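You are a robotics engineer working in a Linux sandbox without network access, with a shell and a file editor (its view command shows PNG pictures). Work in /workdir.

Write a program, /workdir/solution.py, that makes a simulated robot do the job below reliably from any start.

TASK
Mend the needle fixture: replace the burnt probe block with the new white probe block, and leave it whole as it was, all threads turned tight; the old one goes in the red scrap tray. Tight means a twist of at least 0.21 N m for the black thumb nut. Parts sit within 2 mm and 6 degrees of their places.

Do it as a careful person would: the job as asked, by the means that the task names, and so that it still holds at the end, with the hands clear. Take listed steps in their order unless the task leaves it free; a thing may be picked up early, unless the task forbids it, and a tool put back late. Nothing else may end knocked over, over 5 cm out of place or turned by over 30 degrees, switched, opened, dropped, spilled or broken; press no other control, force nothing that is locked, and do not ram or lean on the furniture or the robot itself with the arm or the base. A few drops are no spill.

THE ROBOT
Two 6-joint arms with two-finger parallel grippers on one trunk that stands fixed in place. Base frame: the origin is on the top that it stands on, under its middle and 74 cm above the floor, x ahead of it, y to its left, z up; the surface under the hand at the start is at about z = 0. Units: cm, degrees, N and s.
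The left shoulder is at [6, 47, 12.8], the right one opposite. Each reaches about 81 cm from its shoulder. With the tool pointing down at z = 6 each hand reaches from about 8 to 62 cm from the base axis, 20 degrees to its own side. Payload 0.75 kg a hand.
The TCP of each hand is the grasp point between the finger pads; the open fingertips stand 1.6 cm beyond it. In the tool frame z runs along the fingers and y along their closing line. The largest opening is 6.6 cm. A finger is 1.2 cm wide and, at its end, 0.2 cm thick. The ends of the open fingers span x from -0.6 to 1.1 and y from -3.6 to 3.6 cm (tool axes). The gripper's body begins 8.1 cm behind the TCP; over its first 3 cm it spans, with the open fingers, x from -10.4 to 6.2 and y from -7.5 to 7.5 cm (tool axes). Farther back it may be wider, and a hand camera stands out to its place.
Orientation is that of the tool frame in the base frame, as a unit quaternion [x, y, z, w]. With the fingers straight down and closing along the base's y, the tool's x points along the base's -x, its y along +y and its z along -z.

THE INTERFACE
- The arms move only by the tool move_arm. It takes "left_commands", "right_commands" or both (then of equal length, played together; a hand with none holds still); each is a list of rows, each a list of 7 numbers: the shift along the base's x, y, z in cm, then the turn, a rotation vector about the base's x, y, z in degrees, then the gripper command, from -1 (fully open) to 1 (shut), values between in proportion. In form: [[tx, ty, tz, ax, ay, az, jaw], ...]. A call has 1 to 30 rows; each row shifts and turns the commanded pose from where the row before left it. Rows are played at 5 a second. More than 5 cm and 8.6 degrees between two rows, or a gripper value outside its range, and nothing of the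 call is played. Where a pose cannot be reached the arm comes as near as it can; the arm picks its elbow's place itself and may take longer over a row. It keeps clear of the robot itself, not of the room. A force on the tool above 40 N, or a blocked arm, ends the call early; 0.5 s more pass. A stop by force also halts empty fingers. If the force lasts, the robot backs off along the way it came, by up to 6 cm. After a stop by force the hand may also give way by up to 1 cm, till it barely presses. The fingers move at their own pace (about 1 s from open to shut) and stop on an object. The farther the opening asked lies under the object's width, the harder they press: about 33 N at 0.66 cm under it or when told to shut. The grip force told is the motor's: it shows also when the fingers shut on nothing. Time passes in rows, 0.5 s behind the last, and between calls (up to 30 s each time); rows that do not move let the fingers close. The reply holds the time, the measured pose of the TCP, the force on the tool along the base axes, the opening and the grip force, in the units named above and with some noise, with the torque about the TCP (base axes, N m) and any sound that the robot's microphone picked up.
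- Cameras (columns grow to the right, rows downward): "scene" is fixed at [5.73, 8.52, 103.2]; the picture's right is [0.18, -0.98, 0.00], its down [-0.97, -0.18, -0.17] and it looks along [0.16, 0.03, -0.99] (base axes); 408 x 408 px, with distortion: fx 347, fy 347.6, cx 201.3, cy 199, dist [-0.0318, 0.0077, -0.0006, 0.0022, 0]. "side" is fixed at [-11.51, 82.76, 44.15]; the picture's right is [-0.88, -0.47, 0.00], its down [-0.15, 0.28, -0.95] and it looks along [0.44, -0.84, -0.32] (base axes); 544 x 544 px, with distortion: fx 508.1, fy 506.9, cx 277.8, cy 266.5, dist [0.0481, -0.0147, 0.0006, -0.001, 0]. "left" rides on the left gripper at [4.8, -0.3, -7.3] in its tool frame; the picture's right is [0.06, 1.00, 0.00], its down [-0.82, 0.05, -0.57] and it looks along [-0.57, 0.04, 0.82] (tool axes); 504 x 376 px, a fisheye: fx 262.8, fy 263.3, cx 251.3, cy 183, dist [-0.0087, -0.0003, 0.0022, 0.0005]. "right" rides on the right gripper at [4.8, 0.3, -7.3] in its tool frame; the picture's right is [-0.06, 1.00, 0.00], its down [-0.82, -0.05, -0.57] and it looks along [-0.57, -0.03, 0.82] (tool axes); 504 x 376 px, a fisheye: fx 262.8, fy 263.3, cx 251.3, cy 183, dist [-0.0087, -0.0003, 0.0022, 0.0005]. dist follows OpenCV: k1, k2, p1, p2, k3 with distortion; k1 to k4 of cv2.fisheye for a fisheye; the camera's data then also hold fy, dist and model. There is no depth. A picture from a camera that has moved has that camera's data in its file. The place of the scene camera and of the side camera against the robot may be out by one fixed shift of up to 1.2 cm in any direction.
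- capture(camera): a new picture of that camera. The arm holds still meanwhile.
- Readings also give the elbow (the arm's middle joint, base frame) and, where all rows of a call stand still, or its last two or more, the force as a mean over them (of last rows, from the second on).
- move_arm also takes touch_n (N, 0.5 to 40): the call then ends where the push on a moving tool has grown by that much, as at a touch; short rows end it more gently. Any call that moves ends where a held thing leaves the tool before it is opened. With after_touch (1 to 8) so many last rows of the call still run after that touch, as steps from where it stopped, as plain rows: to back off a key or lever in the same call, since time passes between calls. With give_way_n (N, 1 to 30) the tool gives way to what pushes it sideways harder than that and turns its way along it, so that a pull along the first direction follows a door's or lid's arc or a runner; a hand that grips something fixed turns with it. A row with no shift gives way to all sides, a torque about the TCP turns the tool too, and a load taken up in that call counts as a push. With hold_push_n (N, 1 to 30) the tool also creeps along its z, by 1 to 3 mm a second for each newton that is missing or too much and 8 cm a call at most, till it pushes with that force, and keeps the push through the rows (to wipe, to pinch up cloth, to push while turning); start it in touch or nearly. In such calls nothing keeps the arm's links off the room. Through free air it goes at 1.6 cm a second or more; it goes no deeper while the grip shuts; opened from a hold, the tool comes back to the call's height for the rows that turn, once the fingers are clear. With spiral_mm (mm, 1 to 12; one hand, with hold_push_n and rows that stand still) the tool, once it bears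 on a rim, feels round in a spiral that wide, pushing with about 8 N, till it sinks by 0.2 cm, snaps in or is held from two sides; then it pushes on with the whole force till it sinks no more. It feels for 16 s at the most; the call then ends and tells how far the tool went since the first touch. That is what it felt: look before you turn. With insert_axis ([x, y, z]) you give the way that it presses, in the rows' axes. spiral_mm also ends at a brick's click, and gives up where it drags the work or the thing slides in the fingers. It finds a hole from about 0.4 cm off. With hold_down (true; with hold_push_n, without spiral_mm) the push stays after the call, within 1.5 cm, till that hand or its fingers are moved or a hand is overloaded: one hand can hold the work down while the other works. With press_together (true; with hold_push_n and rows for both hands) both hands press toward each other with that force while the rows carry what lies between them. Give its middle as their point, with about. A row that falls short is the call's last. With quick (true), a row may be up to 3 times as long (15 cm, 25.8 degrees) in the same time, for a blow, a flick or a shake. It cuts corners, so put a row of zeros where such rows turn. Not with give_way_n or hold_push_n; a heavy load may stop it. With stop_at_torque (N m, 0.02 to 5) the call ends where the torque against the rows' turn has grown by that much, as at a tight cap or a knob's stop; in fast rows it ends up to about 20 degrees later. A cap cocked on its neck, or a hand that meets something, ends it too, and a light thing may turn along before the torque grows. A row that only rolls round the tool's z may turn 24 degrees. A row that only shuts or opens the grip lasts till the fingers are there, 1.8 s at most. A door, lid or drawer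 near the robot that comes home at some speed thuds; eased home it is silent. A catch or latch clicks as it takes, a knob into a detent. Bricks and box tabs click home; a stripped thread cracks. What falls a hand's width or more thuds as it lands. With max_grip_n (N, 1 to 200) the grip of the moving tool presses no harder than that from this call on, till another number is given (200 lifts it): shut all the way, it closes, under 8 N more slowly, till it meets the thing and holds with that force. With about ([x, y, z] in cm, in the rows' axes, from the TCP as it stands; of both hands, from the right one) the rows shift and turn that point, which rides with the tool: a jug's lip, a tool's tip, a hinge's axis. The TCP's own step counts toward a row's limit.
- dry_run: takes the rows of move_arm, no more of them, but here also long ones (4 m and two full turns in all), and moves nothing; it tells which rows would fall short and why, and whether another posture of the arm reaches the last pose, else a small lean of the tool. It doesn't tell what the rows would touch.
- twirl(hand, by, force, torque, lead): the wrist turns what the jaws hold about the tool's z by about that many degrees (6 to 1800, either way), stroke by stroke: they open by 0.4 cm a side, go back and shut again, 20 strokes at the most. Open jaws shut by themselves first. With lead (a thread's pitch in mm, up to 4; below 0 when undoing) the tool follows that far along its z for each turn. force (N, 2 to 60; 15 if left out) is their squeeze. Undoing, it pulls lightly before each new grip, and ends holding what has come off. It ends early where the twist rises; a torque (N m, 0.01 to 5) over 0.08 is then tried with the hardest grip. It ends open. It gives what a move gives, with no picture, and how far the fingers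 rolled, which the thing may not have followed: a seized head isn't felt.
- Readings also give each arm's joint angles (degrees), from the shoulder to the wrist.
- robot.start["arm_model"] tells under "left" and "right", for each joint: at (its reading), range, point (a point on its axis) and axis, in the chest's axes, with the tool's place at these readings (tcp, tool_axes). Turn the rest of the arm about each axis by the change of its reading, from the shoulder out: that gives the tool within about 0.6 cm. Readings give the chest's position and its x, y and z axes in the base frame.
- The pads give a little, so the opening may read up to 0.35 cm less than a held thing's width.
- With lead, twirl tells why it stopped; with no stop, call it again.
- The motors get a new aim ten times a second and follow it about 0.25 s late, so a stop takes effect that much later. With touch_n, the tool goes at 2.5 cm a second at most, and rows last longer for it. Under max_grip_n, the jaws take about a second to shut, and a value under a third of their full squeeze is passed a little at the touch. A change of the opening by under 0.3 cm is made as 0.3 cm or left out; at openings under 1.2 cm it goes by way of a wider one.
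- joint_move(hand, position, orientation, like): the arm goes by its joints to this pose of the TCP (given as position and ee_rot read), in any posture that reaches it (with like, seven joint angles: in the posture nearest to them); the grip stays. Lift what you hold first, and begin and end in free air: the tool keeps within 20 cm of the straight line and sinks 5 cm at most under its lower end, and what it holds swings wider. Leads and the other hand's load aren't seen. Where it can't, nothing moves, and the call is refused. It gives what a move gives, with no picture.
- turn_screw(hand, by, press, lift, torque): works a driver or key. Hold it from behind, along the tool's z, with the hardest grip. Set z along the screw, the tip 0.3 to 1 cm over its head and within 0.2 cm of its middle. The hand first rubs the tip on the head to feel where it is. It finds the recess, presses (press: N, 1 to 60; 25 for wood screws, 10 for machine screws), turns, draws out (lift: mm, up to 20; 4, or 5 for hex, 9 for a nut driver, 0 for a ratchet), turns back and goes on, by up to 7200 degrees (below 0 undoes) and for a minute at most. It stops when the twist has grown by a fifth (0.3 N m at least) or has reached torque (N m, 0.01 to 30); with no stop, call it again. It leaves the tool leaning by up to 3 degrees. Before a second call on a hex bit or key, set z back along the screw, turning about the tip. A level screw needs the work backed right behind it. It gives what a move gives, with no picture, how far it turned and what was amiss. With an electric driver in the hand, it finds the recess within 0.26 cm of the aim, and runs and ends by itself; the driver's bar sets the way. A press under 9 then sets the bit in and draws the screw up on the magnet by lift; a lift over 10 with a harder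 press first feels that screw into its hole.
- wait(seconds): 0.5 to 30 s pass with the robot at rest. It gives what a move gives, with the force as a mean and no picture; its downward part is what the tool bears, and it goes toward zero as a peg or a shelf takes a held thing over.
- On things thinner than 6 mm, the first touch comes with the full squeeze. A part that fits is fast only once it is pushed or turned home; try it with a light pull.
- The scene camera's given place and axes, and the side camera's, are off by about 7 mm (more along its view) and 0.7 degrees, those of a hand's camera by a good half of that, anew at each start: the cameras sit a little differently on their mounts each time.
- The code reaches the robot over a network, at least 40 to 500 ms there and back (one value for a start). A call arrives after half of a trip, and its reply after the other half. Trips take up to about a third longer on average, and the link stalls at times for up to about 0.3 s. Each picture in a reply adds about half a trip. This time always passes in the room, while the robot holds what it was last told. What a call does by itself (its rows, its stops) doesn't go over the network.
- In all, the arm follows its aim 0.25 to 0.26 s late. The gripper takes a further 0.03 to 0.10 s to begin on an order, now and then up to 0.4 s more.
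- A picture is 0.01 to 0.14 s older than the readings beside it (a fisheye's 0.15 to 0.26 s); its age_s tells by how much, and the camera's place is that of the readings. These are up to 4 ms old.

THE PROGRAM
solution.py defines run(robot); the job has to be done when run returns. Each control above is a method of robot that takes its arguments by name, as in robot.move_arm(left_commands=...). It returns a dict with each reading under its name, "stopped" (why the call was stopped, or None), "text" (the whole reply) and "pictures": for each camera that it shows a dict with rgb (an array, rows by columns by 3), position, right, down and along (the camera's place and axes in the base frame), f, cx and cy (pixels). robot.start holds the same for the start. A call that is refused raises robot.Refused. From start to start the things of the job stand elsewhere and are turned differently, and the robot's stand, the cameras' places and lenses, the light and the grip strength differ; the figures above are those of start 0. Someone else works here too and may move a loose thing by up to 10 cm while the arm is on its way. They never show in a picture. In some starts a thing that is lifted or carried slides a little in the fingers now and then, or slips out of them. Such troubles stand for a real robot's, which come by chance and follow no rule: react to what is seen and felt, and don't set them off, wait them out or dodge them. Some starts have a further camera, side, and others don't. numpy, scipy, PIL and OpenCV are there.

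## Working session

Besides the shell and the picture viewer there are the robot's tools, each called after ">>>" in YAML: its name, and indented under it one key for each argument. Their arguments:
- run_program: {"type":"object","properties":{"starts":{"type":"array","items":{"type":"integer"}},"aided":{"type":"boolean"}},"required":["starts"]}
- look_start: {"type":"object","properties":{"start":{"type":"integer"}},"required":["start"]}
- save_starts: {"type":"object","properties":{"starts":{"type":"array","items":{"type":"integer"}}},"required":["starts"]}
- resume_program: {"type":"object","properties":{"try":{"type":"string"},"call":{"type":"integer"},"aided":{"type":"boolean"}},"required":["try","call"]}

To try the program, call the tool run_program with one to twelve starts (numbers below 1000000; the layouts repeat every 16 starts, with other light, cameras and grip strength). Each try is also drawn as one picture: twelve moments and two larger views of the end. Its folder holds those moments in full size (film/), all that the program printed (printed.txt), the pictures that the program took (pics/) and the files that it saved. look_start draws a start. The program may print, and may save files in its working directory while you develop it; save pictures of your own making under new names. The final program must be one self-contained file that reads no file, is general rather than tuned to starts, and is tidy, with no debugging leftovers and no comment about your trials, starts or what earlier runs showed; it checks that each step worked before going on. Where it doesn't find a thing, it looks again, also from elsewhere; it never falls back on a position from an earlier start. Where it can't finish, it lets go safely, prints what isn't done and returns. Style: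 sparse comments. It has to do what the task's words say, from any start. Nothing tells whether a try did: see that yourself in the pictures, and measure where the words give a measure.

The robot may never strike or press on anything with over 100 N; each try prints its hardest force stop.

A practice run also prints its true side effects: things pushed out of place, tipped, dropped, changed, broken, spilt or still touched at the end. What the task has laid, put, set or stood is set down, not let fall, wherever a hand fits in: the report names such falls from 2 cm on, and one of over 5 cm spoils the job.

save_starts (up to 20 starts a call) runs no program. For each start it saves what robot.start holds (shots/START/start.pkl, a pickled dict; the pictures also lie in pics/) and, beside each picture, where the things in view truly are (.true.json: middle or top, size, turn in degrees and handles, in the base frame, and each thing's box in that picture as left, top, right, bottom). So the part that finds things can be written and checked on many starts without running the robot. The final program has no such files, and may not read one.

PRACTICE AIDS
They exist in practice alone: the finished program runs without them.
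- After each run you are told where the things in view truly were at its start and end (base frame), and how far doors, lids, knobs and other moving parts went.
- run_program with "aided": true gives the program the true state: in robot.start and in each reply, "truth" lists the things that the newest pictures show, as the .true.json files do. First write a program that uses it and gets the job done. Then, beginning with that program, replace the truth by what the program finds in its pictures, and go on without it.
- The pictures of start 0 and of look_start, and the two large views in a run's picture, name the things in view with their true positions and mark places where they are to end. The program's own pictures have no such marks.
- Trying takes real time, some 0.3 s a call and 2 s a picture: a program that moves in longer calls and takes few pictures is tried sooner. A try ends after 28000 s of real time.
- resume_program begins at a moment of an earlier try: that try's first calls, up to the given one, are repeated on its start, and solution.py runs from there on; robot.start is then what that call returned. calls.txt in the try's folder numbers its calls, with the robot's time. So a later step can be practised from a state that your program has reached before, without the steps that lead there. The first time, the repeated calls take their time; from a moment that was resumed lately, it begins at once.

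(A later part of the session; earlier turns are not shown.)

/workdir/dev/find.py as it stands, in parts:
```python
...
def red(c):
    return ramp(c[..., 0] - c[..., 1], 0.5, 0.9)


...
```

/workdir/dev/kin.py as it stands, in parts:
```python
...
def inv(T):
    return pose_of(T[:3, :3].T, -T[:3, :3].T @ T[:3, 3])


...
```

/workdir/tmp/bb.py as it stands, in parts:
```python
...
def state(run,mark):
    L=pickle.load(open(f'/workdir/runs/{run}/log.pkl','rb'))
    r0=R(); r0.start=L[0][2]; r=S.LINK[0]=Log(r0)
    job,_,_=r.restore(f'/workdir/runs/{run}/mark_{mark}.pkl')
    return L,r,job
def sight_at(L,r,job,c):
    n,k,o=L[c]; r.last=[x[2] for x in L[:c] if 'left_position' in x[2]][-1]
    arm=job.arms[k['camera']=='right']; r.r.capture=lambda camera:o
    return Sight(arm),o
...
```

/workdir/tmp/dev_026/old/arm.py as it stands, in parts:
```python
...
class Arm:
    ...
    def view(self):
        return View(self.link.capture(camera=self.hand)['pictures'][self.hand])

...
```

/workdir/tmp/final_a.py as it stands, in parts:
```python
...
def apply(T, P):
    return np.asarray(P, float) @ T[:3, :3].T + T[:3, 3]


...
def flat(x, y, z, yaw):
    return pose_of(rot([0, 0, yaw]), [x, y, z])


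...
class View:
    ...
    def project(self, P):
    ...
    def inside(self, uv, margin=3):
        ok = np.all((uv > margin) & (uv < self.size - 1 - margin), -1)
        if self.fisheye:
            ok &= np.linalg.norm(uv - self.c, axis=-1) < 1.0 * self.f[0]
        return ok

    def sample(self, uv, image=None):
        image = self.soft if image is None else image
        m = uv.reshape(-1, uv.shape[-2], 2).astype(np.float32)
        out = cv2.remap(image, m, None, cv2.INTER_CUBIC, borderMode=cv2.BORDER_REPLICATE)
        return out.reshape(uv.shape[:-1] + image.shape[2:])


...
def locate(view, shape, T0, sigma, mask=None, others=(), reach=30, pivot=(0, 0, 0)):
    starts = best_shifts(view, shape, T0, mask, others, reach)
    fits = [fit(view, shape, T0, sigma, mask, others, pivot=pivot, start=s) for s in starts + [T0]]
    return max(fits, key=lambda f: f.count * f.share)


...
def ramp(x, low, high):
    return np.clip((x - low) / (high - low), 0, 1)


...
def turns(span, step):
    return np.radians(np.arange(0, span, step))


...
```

```bash
cd /workdir && cat dev/head.py dev/kin.py dev/vis.py dev/tail.py dev/main.py dev/base.py dev/ex.py tmp/bb.py
```

```text
"""Replaces the burnt probe block of the needle fixture with the new white one.

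The scene camera finds the things roughly. The hand cameras then fit edge models to the fixture, to the loose parts
and to the load in the fingers, which also shows how far the arms' readings lie from the truth. Every step is checked
by sight or touch and is taken up again when it fails. Lengths are in cm; the fixture's frame lies on the table under
the middle of its plate, with x along the row of blocks.
"""
import cv2
import numpy as np
from scipy.spatial.transform import Rotation as Rot
def pose_of(R, p):
    T = np.eye(4)
    T[:3, :3], T[:3, 3] = R, p
    return T


def inv(T):
    return pose_of(T[:3, :3].T, -T[:3, :3].T @ T[:3, 3])


def rot(v):
    return cv2.Rodrigues(np.asarray(v, float))[0]


def rotvec(R):
    return Rot.from_matrix(R).as_rotvec()


def apply(T, P):
    return np.asarray(P, float) @ T[:3, :3].T + T[:3, 3]


def gap(A, B):
    return np.r_[A[:3, 3] - B[:3, 3], rotvec(A[:3, :3] @ B[:3, :3].T)]


def flat(x, y, z, yaw):
    return pose_of(rot([0, 0, yaw]), [x, y, z])


def downward(p, yaw):
    return pose_of(rot([0, 0, yaw]) @ np.diag([-1., 1, -1]), p)


def yaw_of(T):
    return np.arctan2(T[1, 0], T[0, 0])


def heading(T):
    return np.arctan2(-T[0, 1], T[1, 1])


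def wrap(a):
    return (a + np.pi) % (2 * np.pi) - np.pi


def lean(T):
    return np.degrees(np.arcsin(min(1, np.hypot(*T[:2, 2]))))


def level(T):
    return flat(*T[:2, 3], 0, yaw_of(T))


def raised(T, by):
    return flat(0, 0, by, 0) @ T


def stepped(path):
    """The poses after the first, with more put in where they lie far apart."""
    poses = []
    for A, B in zip(path, path[1:]):
        d = gap(B, A)
        n = int(np.ceil(np.linalg.norm(d * [1, 1, 1.5, 19, 19, 19]) / 3.6 - 0.02))
        poses += [pose_of(B[:3, :3], B[:3, 3] - d[:3] * k / n) for k in range(n - 1, -1, -1)]
    return poses


class Chain:
    """An arm's kinematics."""

    def __init__(self, start, hand):
        m = start['arm_model'][hand]
        keep = [i for i, a in enumerate(m['axis']) if np.any(a)]
        self.keep = keep
        chest = np.array(start['chest position'])
        self.at = np.radians(m['at'])[keep]
        self.range = np.radians(m['range'])[keep]
        self.point = np.array(m['point'])[keep] + chest
        self.axis = np.array(m['axis'])[keep]
        self.axis /= np.linalg.norm(self.axis, axis=1)[:, None]
        self.tool = pose_of(Rot.from_matrix(np.array(m['tool_axes']).T).as_matrix(), np.array(m['tcp']) + chest)

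    def frames(self, q):
        T, pts, axes = np.eye(4), [], []
        for p, a, d in zip(self.point, self.axis, q - self.at):
            pts.append(apply(T, p))
            axes.append(T[:3, :3] @ a)
            R = rot(a * d)
            T = T @ pose_of(R, p - R @ p)
        return T @ self.tool, np.array(pts), np.array(axes)

    def forward(self, q):
        return self.frames(q)[0]

    def jacobian(self, q):
        T, pts, axes = self.frames(q)
        return T, np.vstack([np.cross(axes, T[:3, 3] - pts).T, axes.T])

    def solve(self, T, q):
        q = np.array(q, float)
        for _ in range(40):
            F, J = self.jacobian(q)
            e = gap(T, F)
            if np.abs(e * [1, 1, 1, 30, 30, 30]).max() < 1e-3:
                break
            J, e = J * np.c_[[1, 1, 1, 30, 30, 30]], e * [1, 1, 1, 30, 30, 30]
            d = np.linalg.solve(J.T @ J + 0.05 * np.eye(6), J.T @ e)
            q += d * min(1, 0.4 / np.abs(d).max())
        return q
class View:
    """A picture with its lens."""

    def __init__(self, pic):
        self.rgb = np.asarray(pic['rgb'], np.float32)
        self.soft = cv2.GaussianBlur(self.rgb, (0, 0), 0.6)
        self.f = np.array([pic['f'], pic.get('fy', pic['f'])])
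        self.c = np.array([pic['cx'], pic['cy']])
        self.k = np.r_[pic.get('dist', []), np.zeros(5)]
        self.fisheye = pic.get('model') == 'fisheye'
        axes = np.array([pic['right'], pic['down'], pic['along']]).T
        self.given = pose_of(Rot.from_matrix(axes).as_matrix(), pic['position'])
        self.size = np.array(self.rgb.shape[1::-1])

    def project(self, P):
        xy, z, k = P[..., :2], P[..., 2], self.k
        if self.fisheye:
            r = np.maximum(np.linalg.norm(xy, axis=-1), 1e-9)
            a = np.arctan2(r, z)
            s = a * a
            uv = xy * (a * (1 + s * (k[0] + s * (k[1] + s * (k[2] + s * k[3])))) / r)[..., None]
        else:
            x, y = np.moveaxis(np.clip(xy / np.maximum(z, 1e-3)[..., None], -1.5, 1.5), -1, 0)
            s = x * x + y * y
            g = 1 + s * (k[0] + s * (k[1] + s * k[4]))
            uv = np.stack([x * g + 2 * k[2] * x * y + k[3] * (s + 2 * x * x),
                           y * g + 2 * k[3] * x * y + k[2] * (s + 2 * y * y)], -1)
        return uv * self.f + self.c

    def inside(self, uv, margin=3):
        ok = np.all((uv > margin) & (uv < self.size - 1 - margin), -1)
        if self.fisheye:
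            ok &= np.linalg.norm(uv - self.c, axis=-1) < 1.0 * self.f[0]
        return ok

    def sample(self, uv, image=None):
        image = self.soft if image is None else image
        m = uv.reshape(-1, uv.shape[-2], 2).astype(np.float32)
        out = cv2.remap(image, m, None, cv2.INTER_CUBIC, borderMode=cv2.BORDER_REPLICATE)
        return out.reshape(uv.shape[:-1] + image.shape[2:])


# the way the colour changes on stepping onto a face; ANY takes every step
STEPS = np.array([[0, 0, 0], [-1, 2, -1], [1, 1, -2], [-1, 0, 1], [-1, -1, -1], [1, 1, 1], [2, -1, -1]], float)
STEPS[1:] /= np.linalg.norm(STEPS[1:], axis=1)[:, None]
ANY, GREEN, YELLOW, BLUE, DARK, LIGHT, RED = range(7)
X, Y, Z = np.eye(3)


class Shape:
    """Points on the edges of a part, and the boxes that hide what lies behind it."""

    def __init__(self):
        self.rows, self.boxes = [], []

    def points(self, P, T, inward, face, kind, hidden=None, weight=1.0):
        """`face` must look at the camera and `hidden` away from it for the edge to count."""
        n = len(P)
        cols = [P, T, inward, face, np.zeros(3) if hidden is None else hidden, [kind], [weight]]
        self.rows.append(np.hstack([np.broadcast_to(c, (n, np.shape(c)[-1])) for c in cols]))

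    def line(self, a, b, inward, face, kind, hidden=None, weight=1.0, pitch=0.3, trim=0.15):
        a, b = np.array(a, float), np.array(b, float)
        length = np.linalg.norm(b - a)
        s = np.linspace(trim, length - trim, max(2, int(round(length / pitch))))
        self.points(a + s[:, None] * (b - a) / length, (b - a) / length, inward, face, kind, hidden, weight)

    def frame(self, x, y, z, half_x, half_y, kind, hole=False, crease=None, **more):
        for n, t, h, w in ((X, Y, half_x, half_y), (Y, X, half_y, half_x)):
            for s in (-1, 1):
                mid = np.array([x, y, z]) + s * h * n
                out = -s * n if hole else s * n
                ends = mid - w * t, mid + w * t
                if crease is None:
                    self.line(*ends, -out, Z, kind, **more)
                else:
                    self.line(*ends, -out, Z, kind, hidden=out, **more)
                    self.line(*ends, -out, out - 0.15 * Z, crease, **dict(more, weight=0.5))

    def belt(self, x, y, z, half_x, half_y, inward, kind, slant=0.0, **more):
        for n, t, h, w in ((X, Y, half_x, half_y), (Y, X, half_y, half_x)):
            for s in (-1, 1):
                mid = np.array([x, y, z]) + s * h * n
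                self.line(mid - w * t, mid + w * t, inward, s * n - slant * Z, kind, **more)

    def uprights(self, x, y, z0, z1, half_x, half_y, kind, **more):
        for sx in (-1, 1):
            for sy in (-1, 1):
                ends = [[x + sx * half_x, y + sy * half_y, z] for z in (z0, z1)]
                self.line(*ends, -sy * Y, sx * X, kind, hidden=sy * Y, **more)
                self.line(*ends, -sx * X, sy * Y, kind, hidden=sx * X, **more)

    def ring(self, x, y, z, radius, kind, side=0, count=32, weight=1.0):
        """A level circle: side 1 counts where the wall is seen, -1 where it isn't."""
        a = np.arange(count) * 2 * np.pi / count
        out = np.c_[np.cos(a), np.sin(a), 0 * a]
        self.points([x, y, z] + radius * out, np.cross(Z, out), Z if side > 0 else -out,
                    out if side > 0 else Z, kind, out if side < 0 else None, weight)

    def box(self, x, y, z0, z1, half_x, half_y):
        self.boxes.append((np.array([x - half_x, y - half_y, z0]), np.array([x + half_x, y + half_y, z1])))

    def table(self):
        return np.vstack(self.rows)


def shaded(P, eye, boxes, pad=-0.03):
    """Which points have one of the boxes between them and the eye."""
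    out = np.zeros(len(P), bool)
    d = eye - P
    d = np.where(np.abs(d) < 1e-9, 1e-9, d)
    for lo, hi in boxes:
        a, b = (lo - pad - P) / d, (hi + pad - P) / d
        near, far = np.minimum(a, b).max(1), np.maximum(a, b).min(1)
        out |= (far > np.maximum(near, 0)) & (near < 1)
    return out


def seen_edges(view, shape, T, mask=None, others=()):
    """The edge points in sight with the part at T (camera frame): rows, pixels and inward normals."""
    E = shape.table()
    eye = inv(T)[:3, 3]
    ray = eye - E[:, :3]
    ray /= np.linalg.norm(ray, axis=1)[:, None]
    front = (ray * E[:, 9:12]).sum(1)
    E = E[(front >= 0) & ((ray * E[:, 12:15]).sum(1) <= 0)]
    E = E[~shaded(E[:, :3], eye, shape.boxes)]
    for other, pose in others:
        E = E[~shaded(apply(inv(pose) @ T, E[:, :3]), inv(pose)[:3, 3], other.boxes, 0.12)]
    uv = view.project(apply(T, E[:, :3]))
    ok = view.inside(uv)
    if mask is not None:
        at = np.clip(np.round(uv).astype(int), 0, view.size - 1)
        ok &= mask[at[:, 1], at[:, 0]] == 0
    E, uv = E[ok], uv[ok]
    t = view.project(apply(T, E[:, :3] + 0.01 * E[:, 3:6])) - uv
    n = np.c_[-t[:, 1], t[:, 0]] / np.maximum(np.linalg.norm(t, axis=1), 1e-9)[:, None]
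    side = ((view.project(apply(T, E[:, :3] + 0.01 * E[:, 6:9])) - uv) * n).sum(1)
    return E, uv, n * np.where(side < 0, -1, 1)[:, None]


def find_steps(view, E, uv, n, reach):
    """Offset along the normal and strength of the likeliest colour step at each edge point."""
    s = np.arange(-reach - 1, reach + 1.01, 0.5)
    t = np.c_[n[:, 1], -n[:, 0]]
    line = uv[:, None] + s[None, :, None] * n[:, None]
    profile = sum(view.sample(line + k * t[:, None]) for k in (-1.2, 0, 1.2)) / 3
    slope, s = profile[:, 2:] - profile[:, :-2], s[1:-1]
    kind = E[:, 15].astype(int)
    size = np.linalg.norm(slope, axis=2)
    signed = np.einsum('nsc,nc->ns', slope, STEPS[kind])
    g = np.where(kind[:, None] == ANY, size, signed)
    peak = (g[:, 1:-1] >= g[:, :-2]) & (g[:, 1:-1] > g[:, 2:])
    score = peak * np.sqrt(np.maximum(g[:, 1:-1], 0)) * np.exp(-0.5 * (s[1:-1] / reach) ** 2)
    i, r = score.argmax(1) + 1, np.arange(len(E))
    strength = np.where(score.max(1) > 0, g[r, i], 0)
    j = np.clip(i[:, None] + np.arange(-2, 3), 1, len(s) - 2)
    j = j[r, size[r[:, None], j].argmax(1)]
    crest = (size[r, j] >= size[r, j - 1]) & (size[r, j] >= size[r, j + 1])
    a, b, c = (np.where(crest, size[r, j + k], g[r, i + k]) for k in (-1, 0, 1))
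    part = np.clip(0.5 * (a - c) / np.minimum(a - 2 * b + c, -1e-6), -0.5, 0.5)
    return s[np.where(crest, j, i)] + 0.5 * part, strength


def nudge(d, pivot):
    R = rot(d[3:])
    return pose_of(R, d[:3] + pivot - R @ pivot)


def edge_slopes(view, T, P, n, pivot):
    """How far the points move along their normals as the part shifts and turns about the pivot."""
    Q = apply(T, P)
    uv = view.project(Q)
    g = np.stack([((view.project(Q + 1e-3 * a) - uv) * n).sum(1) for a in T[:3, :3].T], 1) / 1e-3
    return np.c_[g, np.cross(P - pivot, g)]


def fit(view, shape, T0, sigma, mask=None, others=(), reaches=(8, 5, 3, 2, 2), pivot=(0, 0, 0), start=None):
    """Pose of a part in the camera frame, from its edges; sigma says how far it may lie from T0."""
    pivot, prior = np.array(pivot, float), np.diag(1 / np.square(sigma))
    T = T0 if start is None else start
    share, count, H = 0, 0, prior
    for reach in reaches:
        E, uv, n = seen_edges(view, shape, T, mask, others)
        if len(E) < 8:
            return Fit(T, 0, 0, prior)
        offset, strength = find_steps(view, E, uv, n, reach)
        goal = uv + offset[:, None] * n
        trust = E[:, 16] * np.clip((strength - 2) / 6, 0, 1)
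        for scale in np.maximum(0.5, reach * np.array([0.6, 0.4, 0.25, 0.2])):
            miss = ((goal - view.project(apply(T, E[:, :3]))) * n).sum(1)
            w = trust / (1 + (miss / scale) ** 2) ** 2 / (2 * scale) ** 2
            J = edge_slopes(view, T, E[:, :3], n, pivot)
            D = inv(T0) @ T
            off = np.r_[apply(D, pivot) - pivot, rotvec(D[:3, :3])]
            H = J.T @ (w[:, None] * J) + prior
            T = T @ nudge(np.linalg.solve(H, J.T @ (w * miss) - prior @ off), pivot)
        good = (np.abs(miss) < 1) & (strength > 3)
        share, count = E[good, 16].sum() / E[:, 16].sum(), int(good.sum())
    return Fit(T, share, count, H)


class Fit:
    def __init__(self, pose, share, count, info):
        self.pose, self.share, self.count = pose, share, count
        self.spread = np.sqrt(np.diag(np.linalg.inv(info)))


def best_shifts(view, shape, T, mask=None, others=(), reach=30, keep=3):
    """Poses like T, moved across the view to where the part's edges meet colour steps."""
    E, uv, n = seen_edges(view, shape, T, mask, others)
    if len(E) < 8:
        return [T]
    blur = cv2.GaussianBlur(view.rgb, (0, 0), 2.0)
    gx, gy = (cv2.Sobel(blur, cv2.CV_32F, *d) / 8 for d in ((1, 0), (0, 1)))
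    E, uv, n = (a[::max(1, len(E) // 200)] for a in (E, uv, n))
    Q = apply(T, E[:, :3])
    depth = np.median(np.linalg.norm(Q, axis=1))
    steps = np.arange(-reach, reach + 1, 2.0) * depth / view.f[0]
    shifts = np.stack(np.meshgrid(steps, steps, [0], indexing='ij'), -1).reshape(-1, 3) @ T[:3, :3].T
    at = view.project(Q[None] + shifts[:, None])
    slope = view.sample(at, gx) * n[:, :1] + view.sample(at, gy) * n[:, 1:]
    kind = E[:, 15].astype(int)
    g = np.where(kind == ANY, 0.3 * np.linalg.norm(slope, axis=2), (slope * STEPS[kind]).sum(2))
    score = (np.tanh(g / 4) * view.inside(at)).sum(1).reshape(len(steps), -1).astype(np.float32)
    tops = np.flatnonzero(score == cv2.dilate(score, np.ones((5, 5))))
    tops = tops[np.argsort(-score.ravel()[tops])][:keep]
    return [pose_of(T[:3, :3], T[:3, 3] + shifts[i]) for i in tops]


def locate(view, shape, T0, sigma, mask=None, others=(), reach=30, pivot=(0, 0, 0)):
    starts = best_shifts(view, shape, T0, mask, others, reach)
    fits = [fit(view, shape, T0, sigma, mask, others, pivot=pivot, start=s) for s in starts + [T0]]
    return max(fits, key=lambda f: f.count * f.share)
class Link:
    """The robot with its latest readings."""

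    def __init__(self, robot):
        self.robot, self.Refused = robot, robot.Refused
        self.start = self.last = robot.start

    def move_arm(self, **arguments):
        self.last = self.robot.move_arm(**arguments)
        return self.last

    def capture(self, camera):
        return self.robot.capture(camera=camera)


def run(robot):
    job = Job(Link(robot))
    steps = job.steps()
    while steps and job.attempt(*steps[0][1:]):
        steps.pop(0)
    left = [step[0] for step in steps]
    if not job.attempt(job.withdraw):
        left.append('take the hands clear')
    print('Not done: ' + ', '.join(left) if left else 'The fixture is mended.')
RESUME = None
AIDED = True
DROPS = False
def drops(job, r):
    rng = np.random.default_rng(int(abs(r.start['right_position'][0] * 1000 + r.start['left_position'][1] * 77777)))
    left = [2]
    plain = Job.insert
    def insert(self, part, entry, rest):
        if part is self.plate and left[0]:
            left[0] -= 1
            d = rng.uniform(-1, 1, 3) * [1.5, 6, 0.2] * (1 if left[0] else 0.2)
            self.travel(self.fixture @ flat(d[0], d[1], 0, d[2]) @ inv(self.fixture) @ self.seat_goal(part, 5))
            self.arm.grip(6.6); self.arm.grip(6.6); self.arm.move(raised(self.arm.pose, 4)); self.arm.grip(0)
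            note('DROPPED', d)
            raise Snag('test drop')
        return plain(self, part, entry, rest)
    Job.insert = insert
def run(robot):
    r = LINK[0] = Log(robot)
    try:
        first = 0
        if RESUME:
            job, first, r.before = r.restore('/workdir/runs/' + RESUME + '.pkl')
            s0 = r.start; r.start = pickle.load(open(f'/workdir/shots/0/start.pkl', 'rb')); fresh = Job(r); r.start = s0
            for a, b in zip(job.parts, fresh.parts):
                for k, v in vars(b).items():
                    if k not in ('pose', 'turn', 'state', 'measured') or not hasattr(a, k): setattr(a, k, v)
            for k, v in vars(fresh).items():
                if not hasattr(job, k): setattr(job, k, v)
            r.start = dict(r.start, truth=[]) if AIDED else r.start
        else:
            job = Job(r)
        if DROPS: drops(job, r)
        for i, (name, step, *args) in list(enumerate(job.steps()))[first:]:
            note('=====', name)
            if not job.attempt(step, *args):
                print('NOT DONE', name); job.attempt(job.withdraw); return
            r.mark(str(i + 1), (job, i + 1, r.before + len(r.log) - 1))
        job.attempt(job.withdraw); print('ALL DONE')
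    finally:
        r.save()
import pickle, time
import numpy as np
from scipy.spatial.transform import Rotation as Rot

class Log:
    def __init__(s, robot):
        s.r = robot; s.start = robot.start; s.Refused = robot.Refused; s.log = [('start', {}, robot.start)]; s.last = robot.start
    def __getattr__(s, name):
        def f(**k):
            try:
                out = getattr(s.r, name)(**k)
            except s.Refused as e:
                print('REFUSED', name, e); raise
            s.log.append((name, k, out))
            if 'left_position' in out: s.last = out
            return out
        return f
    def save(s):
        pickle.dump(s.log, open('log.pkl', 'wb')); open('notes.txt', 'w').write('\n'.join(NOTES) + '\n')

    def mark(s, name, state):
        import copyreg, io
        f = io.BytesIO(); p = pickle.Pickler(f); p.persistent_id = lambda o: 'link' if o is s else (o.__name__ if isinstance(o, (type, type(thing))) and globals().get(o.__name__) is o else None)
        p.dump(state); open(f'mark_{name}.pkl', 'wb').write(f.getvalue())
        say('MARK', name, 'call', s.before + len(s.log) - 1)
    def restore(s, path):
        u = pickle.Unpickler(open(path, 'rb')); u.persistent_load = lambda i: s if i == 'link' else globals()[i]
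        return u.load()
    before = 0

def thing(o, name):
    return [t for t in o['truth'] if t['name'] == name and 'centre' in t]
np.set_printoptions(precision=2, suppress=True, linewidth=200)
LINK = [None]
NOTES = []
def say(*a):
    NOTES.append(' '.join(map(str, a)))
def dg(g):
    return np.r_[g[:3], np.degrees(g[3:])]
def note(*a):
    def f(x):
        if isinstance(x, np.ndarray) and x.shape == (4, 4): return str(np.r_[x[:3, 3], np.degrees(yaw_of(x)), lean(x)])
        return f'{x:.2f}' if isinstance(x, (float, np.floating)) else str(x)
    r = LINK[0]
    say(f'[{r.before + len(r.log) - 1} {r.last["time_s"]:.0f}]', *map(f, a))
def truth(a, names=('black thumb nut', 'green guide plate', 'burnt probe block', 'white probe block', 'needle fixture')):
    if 'truth' not in a.link.start: return
    o = a.link.capture(camera=a.hand)
    say('      truth', ' '.join(f"{t['name'][:5]}{t['centre']}{t['yaw']:.0f}/{t['tilt']}" for t in o.get('truth', []) if t['name'] in names and 'centre' in t))
def MARK(job, name):
    pass
import sys,glob; sys.path.insert(0,'/workdir')
from solution import *
import solution as S
class R:
    Refused=Exception
def state(run,mark):
    L=pickle.load(open(f'/workdir/runs/{run}/log.pkl','rb'))
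    r0=R(); r0.start=L[0][2]; r=S.LINK[0]=Log(r0)
    job,_,_=r.restore(f'/workdir/runs/{run}/mark_{mark}.pkl')
    return L,r,job
def sight_at(L,r,job,c):
    n,k,o=L[c]; r.last=[x[2] for x in L[:c] if 'left_position' in x[2]][-1]
    arm=job.arms[k['camera']=='right']; r.r.capture=lambda camera:o
    return Sight(arm),o
if __name__=='__main__':
    L,r,job=state('031_start131',5)
    for c in (207,211,215,220,226,230,234,238):
        s,o=sight_at(L,r,job,c)
        print(c,s.arm.hand,[(T[:2,3],round(float(sc),2)) for T,sc in search(s.view,s.eye,BURNT_PATTERN,np.array([18,2]),14,s.mask,6)])
    s,o=sight_at(L,r,job,220)
    c,seen,P=chart(s.view,s.eye,(22,0.75),2.5,2.7,s.mask)
    for k in range(3): print((c[::2,::2,k]*10).round().astype(int))
```

```bash
cd /workdir && grep -h "small burnt" runs/0[23]*/notes.txt | awk '{print $6,$7}' | sort -n | awk '{printf "%s/%s  ", $1,$2} END{print ""}'; echo; grep -h "small white" runs/03*/notes.txt | awk '{print $6,$7}' | sort -n | awk '{printf "%s/%s  ", $1,$2} END{print ""}'; echo; grep -h "small thumb" runs/03*/notes.txt | awk '{print $6,$7}' | sort -n | awk '{printf "%s/%s  ", $1,$2} END{print ""}'; grep -l "small burnt" runs/0[23]*/notes.txt; sed -n '/MARK 5/,$p' runs/031_start131/notes.txt | cut -c1-170 | head -90
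```

```text
5/0.05  35/0.31  46/0.37  46/0.37  49/0.83  51/0.64  51/0.69  55/0.46  55/0.78  56/0.44  56/0.48  56/0.88  59/0.49  59/0.49  60/0.51  61/0.62  62/0.53  62/0.53  63/0.54  64/0.57  66/0.52  66/0.54  67/0.61  68/0.61  70/0.60  71/0.59  72/0.66  72/0.67  73/0.64  75/0.67  76/0.66  76/0.77  80/0.81  81/0.59  85/0.77  86/0.87  87/0.64  88/0.89  89/0.71  90/0.81  93/0.82  94/0.80  94/0.87  95/0.84  95/0.87  97/0.87  97/0.87  98/0.69  98/0.83  98/0.85  99/0.84  99/0.85  99/0.89  99/0.89  100/0.89  100/0.89  100/0.91  101/0.86  101/0.86  101/0.86  101/0.87  101/0.87  101/0.87  101/0.87  101/0.87  101/0.88  101/0.91  102/0.87  102/0.87  102/0.89  102/0.89  102/0.89  102/0.92  102/0.92  103/0.88  103/0.91  103/0.92  104/0.89  104/0.90  104/0.94  105/0.90  105/0.90  105/0.90  105/0.91  105/0.91  105/0.92  106/0.91  106/0.91  106/0.92  106/0.94  107/0.92  107/0.92  107/0.92  107/0.92  107/0.92  107/0.93  107/0.93  107/0.94  107/0.96  108/0.93  108/0.93  108/0.93  108/0.93  108/0.93  108/0.95  109/0.93  109/0.93  109/0.93  109/0.93  109/0.94  109/0.96  110/0.94  110/0.94  110/0.95  110/0.97  111/0.95  111/0.95  111/0.96  111/0.96  111/0.96  112/0.99  113/0.97  114/0.99  125/0.90  129/0.94  

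10/0.08  55/0.92  71/0.72  74/0.75  88/0.74  94/0.84  94/0.85  97/0.90  97/0.92  97/0.98  98/0.92  99/0.92  99/0.92  99/0.92  99/0.92  99/0.92  99/0.92  99/0.92  99/0.92  99/1.00  99/1.00  99/1.00  99/1.00  100/0.93  100/0.93  101/0.93  101/0.93  101/0.93  103/0.90  103/0.92  104/0.89  104/0.92  104/0.92  104/0.95  105/0.91  105/0.95  106/0.91  106/0.93  106/0.95  107/0.92  107/0.93  107/0.96  108/0.91  108/0.94  108/0.96  108/0.97  108/0.97  109/0.93  109/0.94  110/0.94  110/0.95  110/0.95  110/0.95  110/0.95  110/0.96  110/0.96  110/0.96  110/0.96  110/0.96  110/0.97  110/0.97  110/0.98  110/0.98  110/0.98  110/1.00  110/1.00  110/1.00  110/1.00  111/0.96  111/0.96  111/0.97  111/0.97  111/0.98  111/0.98  112/0.95  112/0.97  112/0.97  112/0.97  112/0.97  112/0.97  112/0.97  112/0.98  112/0.99  113/0.97  113/0.98  113/0.98  113/0.98  113/0.98  113/0.98  113/0.98  113/0.98  113/0.99  113/0.99  113/0.99  113/0.99  113/0.99  113/0.99  114/0.98  114/0.98  114/0.98  114/0.99  114/0.99  114/0.99  114/0.99  114/0.99  114/0.99  114/1.00  114/1.00  114/1.00  114/1.00  115/0.99  115/1.00  115/1.00  115/1.00  115/1.00  115/1.00  115/1.00  115/1.00  115/1.00  115/1.00  115/1.00  115/1.00  115/1.00  115/1.00  115/1.00  115/1.00  115/1.00  115/1.00  115/1.00  115/1.00  115/1.00  115/1.00  115/1.00  115/1.00  115/1.00  116/0.92  116/1.00  116/1.00  116/1.00  116/1.00  116/1.00  116/1.00  116/1.00  116/1.00  116/1.00  116/1.00  116/1.00  116/1.00  116/1.00  116/1.00  116/1.00  116/1.00  116/1.00  120/0.92  124/0.96  128/0.95  129/0.95  129/0.98  130/0.97  132/0.99  132/0.99  133/0.99  

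0/0.00  0/0.00  2/0.03  3/0.04  3/0.04  6/0.09  7/0.10  11/0.16  14/0.48  19/0.33  21/0.31  21/0.41  22/1.00  24/0.35  26/0.38  29/1.00  30/0.44  33/1.00  34/0.89  35/0.55  49/0.72  50/0.74  53/0.78  55/0.81  56/0.82  57/0.84  57/0.84  58/0.85  59/0.87  59/0.87  59/0.87  59/0.87  60/0.88  60/0.88  60/0.88  60/0.88  60/0.88  60/0.88  60/0.88  60/0.88  61/0.90  61/0.90  61/0.90  61/0.90  61/0.90  61/0.90  61/0.90  61/0.90  61/0.90  61/0.90  62/0.91  62/0.91  62/0.91  62/0.91  62/0.91  62/0.91  62/0.91  62/0.91  63/0.93  63/0.93  63/0.93  63/0.93  63/0.93  63/0.93  63/0.93  63/0.93  63/0.93  63/0.93  63/0.93  63/0.93  63/0.93  63/0.93  63/0.93  63/0.93  63/0.93  64/0.94  64/0.94  64/0.94  64/0.94  64/0.94  64/0.94  64/0.94  64/0.94  64/0.94  64/0.94  64/0.94  64/0.94  64/0.94  64/0.94  64/0.94  64/0.94  65/0.96  65/0.96  65/0.96  65/0.96  65/0.96  65/0.96  65/0.96  65/0.96  65/0.96  65/0.96  65/0.96  65/0.96  65/0.96  65/0.96  65/0.96  65/0.96  65/0.96  66/0.97  66/0.97  66/0.97  66/0.97  66/0.97  66/0.97  66/0.97  66/0.97  66/0.97  66/0.97  66/0.97  66/0.97  66/0.97  66/0.97  66/0.97  66/0.97  66/0.97  66/0.97  66/0.97  66/0.97  66/0.97  66/0.97  66/0.97  66/0.97  66/0.97  67/0.99  67/0.99  67/0.99  67/0.99  67/0.99  67/0.99  67/0.99  67/0.99  67/0.99  67/0.99  67/0.99  67/0.99  67/0.99  67/0.99  67/0.99  67/0.99  67/0.99  67/0.99  67/0.99  67/0.99  67/0.99  67/0.99  67/0.99  67/0.99  67/0.99  67/0.99  67/0.99  67/0.99  67/0.99  67/0.99  67/0.99  67/0.99  68/1.00  68/1.00  68/1.00  68/1.00  68/1.00  68/1.00  68/1.00  68/1.00  68/1.00  68/1.00  68/1.00  68/1.00  68/1.00  68/1.00  68/1.00  68/1.00  68/1.00  68/1.00  68/1.00  68/1.00  68/1.00  68/1.00  68/1.00  68/1.00  68/1.00  68/1.00  68/1.00  68/1.00  68/1.00  68/1.00  68/1.00  68/1.00  68/1.00  68/1.00  68/1.00  68/1.00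  68/1.00  68/1.00  68/1.00  68/1.00  68/1.00  68/1.00  68/1.00  68/1.00  68/1.00  68/1.00  68/1.00  68/1.00  68/1.00  68/1.00  68/1.00  
runs/024_start83/notes.txt
runs/024_start85/notes.txt
runs/024_start90/notes.txt
runs/024_start94/notes.txt
runs/025_start83/notes.txt
runs/025_start85/notes.txt
runs/025_start86/notes.txt
runs/025_start89/notes.txt
runs/025_start90/notes.txt
runs/025_start94/notes.txt
runs/030_start112/notes.txt
runs/030_start115/notes.txt
runs/030_start117/notes.txt
runs/030_start118/notes.txt
runs/030_start121/notes.txt
runs/030_start122/notes.txt
runs/031_start125/notes.txt
runs/031_start126/notes.txt
runs/031_start128/notes.txt
runs/031_start131/notes.txt
runs/031_start133/notes.txt
runs/031_start134/notes.txt
MARK 5 call 185
[185 327] ===== scrap the burnt block
[188 331] learn [ 0.02 -0.   -0.    0.01  0.09  0.  ]
[188 331] see 223 0.96 [ 28.82   7.72   0.   -97.77   0.09] [0.02 0.01 0.02]
[190 333] learn [ 0.03  0.    0.01 -0.    0.17 -0.07]
[190 333] see 193 0.98 [ 28.78   7.72  -0.01 -97.69   0.16] [0.01 0.01 0.01]
[193 336] learn [ 0.01 -0.01 -0.02  0.07  0.16  0.02]
[193 336] see 188 0.99 [ 28.79   7.72   0.02 -97.74   0.16] [0.01 0.01 0.01]
[196 340] lift 0.71 [ 0.3 -1.  -3.8]
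[197 342] lift 1.80 [-0.1 -0.4 -2.7]
[198 343] lift 2.72 [ 0.4  0.7 -2.8]
[199 343] tipped 0.77 0.99
[199 343] held 79 0.99 [-0.16 -0.01 -0.06 -0.09 -1.5   0.16]
[199 343] spot burnt block 3.87 [ 15.     2.     0.   -97.85   0.  ]
[201 347] held 80 1.00 [-0.16 -0.01 -0.05 -0.09 -1.5   0.16]
[203 350] sink 0 0.32 [-0.14 -0.01  0.28  0.29  0.12 -0.35] [0.2 0.2 1.6]
[204 351] sink 0 -0.40 [-0.11 -0.07  0.   -0.1   0.27 -0.23] [-1.6  0.  15.2]
[207 354] small burnt block 110 0.94 [ 14.92   1.93  -0.05 -97.22   0.35]
[211 364] small burnt block 5 0.05 [ 15.07   2.3    0.01 -99.62   0.01]
[211 364] small burnt block 56 0.48 [  5.81  -1.05  -0.06 -91.69   0.28]
[211 364] SNAG the burnt block is not where it was
      truth needl[30.1, 7.6, 3.5]-97/0 white[16.2, -8.3, 2.1]-50/0 green[14.9, 18.0, 1.3]-97/0 black[25.7, 29.0, 0.8]-70/0 black[26.2, -15.5, 0.8]-97/0 burnt[20.9, 0.3, 2
[215 368] small burnt block 62 0.53 [ 5.42 -0.49 -0.01 61.84  0.28]
[217 374] small burnt block 56 0.88 [ 21.9    0.65  -0.05 -97.95   0.6 ]
[220 379] small burnt block 66 0.52 [  7.36  -2.08   0.14 -74.91   0.55]
[220 379] small burnt block 67 0.61 [30.33 -2.74  0.09 18.49  0.22]
[220 379] small burnt block 49 0.83 [18.21 13.11  0.05 36.64  0.18]
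[220 379] SNAG the burnt block is out of reach
      truth needl[30.1, 7.6, 3.5]-97/0 white[16.2, -8.3, 2.1]-50/0 green[14.9, 18.0, 1.3]-97/0 black[25.7, 29.0, 0.8]-70/0 black[26.2, -15.5, 0.8]-97/0 burnt[20.9, 0.3, 2
[226 392] small burnt block 59 0.49 [16.58 13.41 -0.03 34.98  0.37]
[226 392] small burnt block 75 0.67 [16.98 10.29 -0.26 81.53  0.67]
[226 392] SNAG the burnt block is not where it was
      truth needl[30.1, 7.6, 3.5]-97/0 white[16.2, -8.3, 2.1]-50/0 green[14.9, 18.0, 1.3]-97/0 black[25.7, 29.0, 0.8]-70/0 black[26.2, -15.5, 0.8]-97/0 burnt[20.9, 0.3, 2
[230 398] small burnt block 125 0.90 [19.86  0.4   0.02 82.88  0.71]
[234 407] small burnt block 60 0.51 [20.71  0.89  0.06 81.36  0.5 ]
[234 407] small burnt block 63 0.54 [   7.11   -1.96    0.02 -142.89    0.16]
[234 407] small burnt block 46 0.37 [  29.12   -2.94    0.1  -125.24    0.18]
[234 407] small burnt block 51 0.64 [ 17.51   9.62   0.01 134.18   0.09]
[234 407] SNAG the burnt block is not where it was
      truth needl[30.1, 7.6, 3.5]-97/0 white[16.2, -8.3, 2.1]-50/0 green[14.9, 18.0, 1.3]-97/0 black[25.7, 29.0, 0.8]-70/0 black[26.2, -15.5, 0.8]-97/0 burnt[20.9, 0.3, 2
[238 412] small burnt block 59 0.49 [  4.62  -0.77   0.02 147.52   0.31]
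[238 412] small burnt block 55 0.46 [  28.48   -4.97    0.   -143.8     0.05]
[238 412] small burnt block 55 0.78 [  18.16   12.39    0.02 -124.36    0.18]
[242 423] small burnt block 68 0.61 [  17.43   12.4     0.02 -122.8     0.14]
[242 423] small burnt block 61 0.62 [ 17.32  12.54  -0.28 -98.47   0.65]
[242 423] SNAG the burnt block is not where it was
      truth needl[30.1, 7.6, 3.5]-97/0 white[16.2, -8.3, 2.1]-50/0 green[14.9, 18.0, 1.3]-97/0 black[25.7, 29.0, 0.8]-70/0 black[26.2, -15.5, 0.8]-97/0 burnt[20.9, 0.3, 2
[246 428] small burnt block 129 0.94 [ 19.9    0.44   0.03 -97.35   0.18]
[250 438] small burnt block 66 0.54 [ 21.25   0.82  -0.1  -97.6    0.65]
[250 438] small burnt block 70 0.60 [  5.73  -2.05   0.04 -77.07   0.35]
[250 438] small burnt block 56 0.44 [29.7  -2.62 -0.05 29.58  0.4 ]
[250 438] small burnt block 51 0.69 [ 17.48   9.63   0.1  -57.6    0.21]
[250 438] SNAG the burnt block is not where it was
      truth needl[30.1, 7.6, 3.5]-97/0 white[16.2, -8.3, 2.1]-50/0 green[14.9, 18.0, 1.3]-97/0 black[25.7, 29.0, 0.8]-70/0 black[26.2, -15.5, 0.8]-97/0 burnt[20.9, 0.3, 2
```

```bash
cd /workdir && cat tmp/v1.py && python3 tmp/v1.py 031_start131 0 207 211 215 220 226 230
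```

```text
import sys
exec(open('/workdir/dev/dbg.py').read())
run=sys.argv[1]; first=int(sys.argv[2]); L=load(run)[0]
ims=[]
for c in sys.argv[3:]:
    n,k,o=L[int(c)-first]; v=View(o['pictures'][k['camera']]); im=draw(v,[],f=1.3); cv2.putText(im,c,(5,25),0,1,(0,255,255),2); ims.append(im)
cv2.imwrite('/workdir/tmp/a.png',grid(ims,3))
```

```bash
cd /workdir && python3 tmp/v1.py 031_start131 0 211 217 220 230 234 250
```

```text
(no output)
```

View /workdir/tmp/a.png

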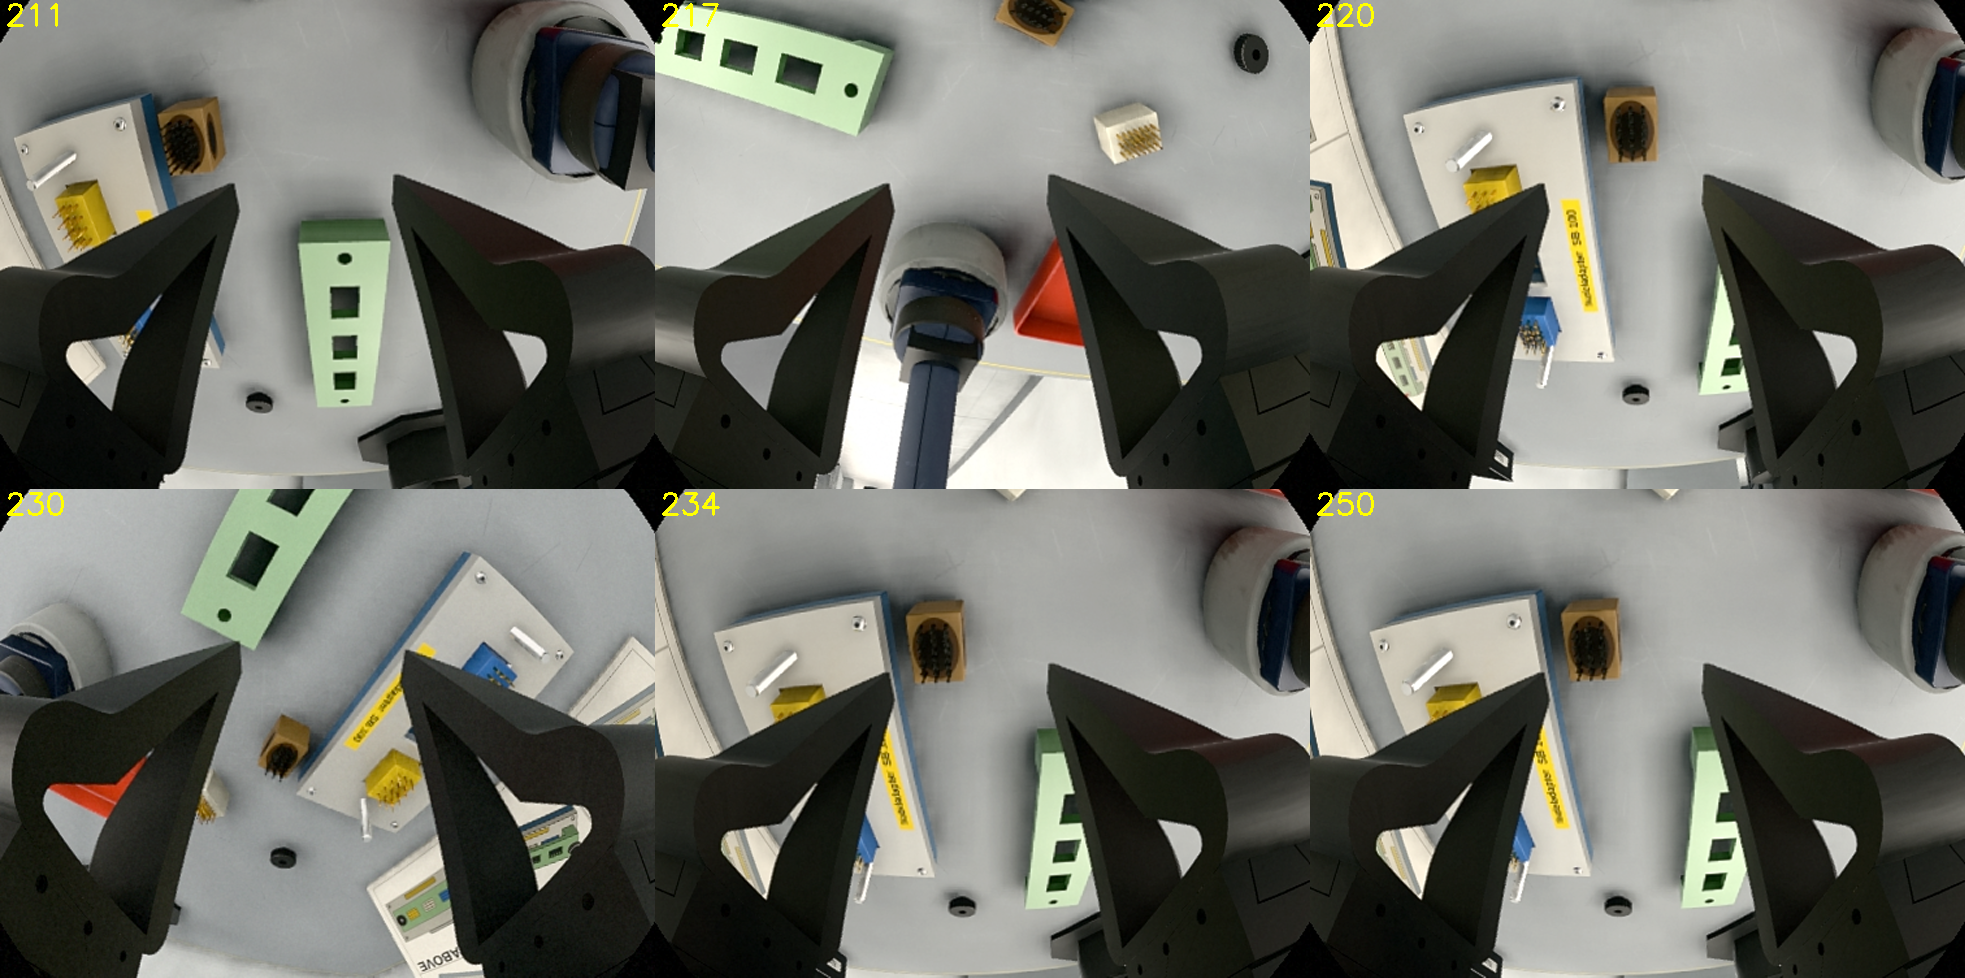

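```bash
cd /workdir && cp -r dev tmp/dev_031 && cat > tmp/col.py <<'EOF'
import re,sys
exec(open('/workdir/tmp/bb.py').read().split("if __name__")[0])
import os
def rim(view, T, part):
    top = part.shape.boxes[0][1][2]
    a = turns(360, 15)
    ring = np.c_[np.cos(a), np.sin(a)]
    ring = ring if part.round else ring / np.abs(ring).max(1)[:, None]
    P = np.c_[ring * (part.size[:2] - 0.25), np.full(len(a), top)]
    uv = view.project(apply(T, P))
    log = np.log(view.soft + 12)
    grey = (np.ptp(log, axis=2) < 0.4) & (log[..., 1] > 4.2)
    return view.sample(uv, log) - np.median(log[grey], axis=0), view.inside(uv)
def tan(c):
    return ramp(c[..., 0] - c[..., 2], 0.15, 0.45) * (1 - red(c)) * ramp(-c[...,1], -0.2, 0.1)
for run in sys.argv[2:]:
    run=os.path.basename(run)
    notes=open(f'/workdir/runs/{run}/notes.txt').read().split('\n')
    mark=None; cur=None; seen=set()
    for l in notes:
        m=re.match(r'MARK (\d+)',l)
        if m: mark=m.group(1)
        m=re.match(r'\[(\d+) \d+\] small (\w+) \w+ (\d+) ([\d.]+) \[(.*)\]',l)
        if not m or mark is None or m.group(2)!=sys.argv[1] or float(m.group(4))<0.6: continue
        if cur!=mark: L,r,job=state(run,mark); cur=mark
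        c=int(m.group(1))
        while L[c][0]!='capture': c-=1
        s,o=sight_at(L,r,job,c)
        part={'burnt':job.old,'white':job.new,'thumb':job.nuts[0]}[m.group(2)]
        x,y,z,yaw,_=map(float,m.group(5).split())
        f=locate(s.view,part.shape,inv(s.eye)@flat(x,y,z,np.radians(yaw)),[1,1,.4,.025,.025,.05],s.mask,reach=16)
        col,ok=rim(s.view,f.pose,part)
        tint={'burnt':tan,'white':cream,'thumb':black}[m.group(2)]
        print(run,c,m.group(3),m.group(4),f.count,round(f.share,2),np.median(col[ok],0),round(float(tint(col[ok]).mean()),2))
EOF
python3 tmp/col.py burnt $(grep -l "small burnt" runs/03*/notes.txt runs/025*/notes.txt | xargs -n1 dirname) 2>&1 | awk '{print}' | sort -k10 -n | awk '{print $NF, $0}' | sort -n | cut -c1-110 | awk 'NR<=28 || NR%8==0'
```

```text
0.0 031_start131 220 67 0.61 66 0.58 [0.16 0.13 0.08] 0.0
0.0 031_start131 226 75 0.67 81 0.62 [-0.71 -0.59 -0.65] 0.0
0.0 031_start131 234 51 0.64 53 0.68 [-0.24 -0.15 -0.25] 0.0
0.0 031_start131 242 61 0.62 68 0.62 [-0.63 -0.58 -0.58] 0.0
0.0 031_start131 242 68 0.61 70 0.63 [-0.51 -0.48 -0.46] 0.0
0.0 031_start131 250 51 0.69 53 0.67 [-0.03  0.04 -0.07] 0.0
0.03 031_start131 238 55 0.78 54 0.78 [-0.47 -0.44 -0.47] 0.03
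0.08 031_start131 220 49 0.83 49 0.85 [-0.71 -0.66 -0.68] 0.08
0.12 031_start131 250 70 0.60 70 0.6 [-0.67 -0.73 -0.81] 0.12
0.28 030_start115 224 72 0.66 73 0.66 [-0.69 -0.83 -1.03] 0.28
0.41 030_start115 222 89 0.71 86 0.68 [-0.75 -0.97 -1.12] 0.41
0.72 025_start89 229 90 0.81 90 0.81 [-0.45 -0.7  -1.06] 0.72
0.79 025_start85 229 102 0.89 102 0.89 [-0.36 -0.68 -0.99] 0.79
0.8 031_start125 230 99 0.89 100 0.89 [-0.5  -0.75 -1.14] 0.8
0.81 031_start133 232 106 0.94 107 0.95 [-0.54 -0.77 -1.22] 0.81
0.87 030_start122 232 100 0.89 99 0.88 [-0.88 -1.11 -1.5 ] 0.87
0.88 025_start83 232 108 0.95 108 0.95 [-0.79 -1.02 -1.37] 0.88
0.88 030_start118 215 108 0.93 108 0.93 [-0.63 -0.96 -1.73] 0.88
0.89 025_start94 216 102 0.92 101 0.91 [-0.89 -1.22 -1.49] 0.89
0.9 025_start86 218 73 0.64 71 0.6 [-0.56 -0.78 -1.23] 0.9
0.9 030_start122 229 101 0.87 102 0.88 [-0.68 -0.94 -1.25] 0.9
0.9 031_start133 230 114 0.99 114 0.99 [-0.48 -0.66 -0.92] 0.9
0.91 025_start94 208 102 0.87 104 0.89 [-0.63 -0.98 -1.61] 0.91
0.91 030_start112 195 100 0.89 98 0.87 [-0.58 -0.84 -1.39] 0.91
0.91 030_start117 224 107 0.93 107 0.93 [-0.71 -1.01 -1.41] 0.91
0.91 031_start126 216 107 0.96 107 0.96 [-0.76 -1.05 -1.39] 0.91
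0.92 025_start86 225 103 0.92 102 0.91 [-0.62 -0.83 -1.45] 0.92
0.92 030_start121 227 97 0.87 96 0.86 [-0.55 -0.82 -1.35] 0.92
0.93 025_start83 230 97 0.87 102 0.89 [-0.65 -0.93 -1.34] 0.93
0.95 030_start117 221 103 0.88 103 0.88 [-0.7  -1.04 -1.43] 0.95
0.98 025_start86 222 101 0.87 107 0.92 [-0.71 -1.03 -1.38] 0.98
0.99 030_start115 230 107 0.92 106 0.92 [-0.58 -0.84 -1.22] 0.99
1.0 025_start89 220 112 0.99 113 0.99 [-0.41 -0.76 -1.38] 1.0
1.0 030_start121 220 107 0.93 107 0.93 [-0.45 -0.69 -1.12] 1.0
1.0 031_start131 230 125 0.90 125 0.9 [-0.56 -0.85 -1.47] 1.0
```

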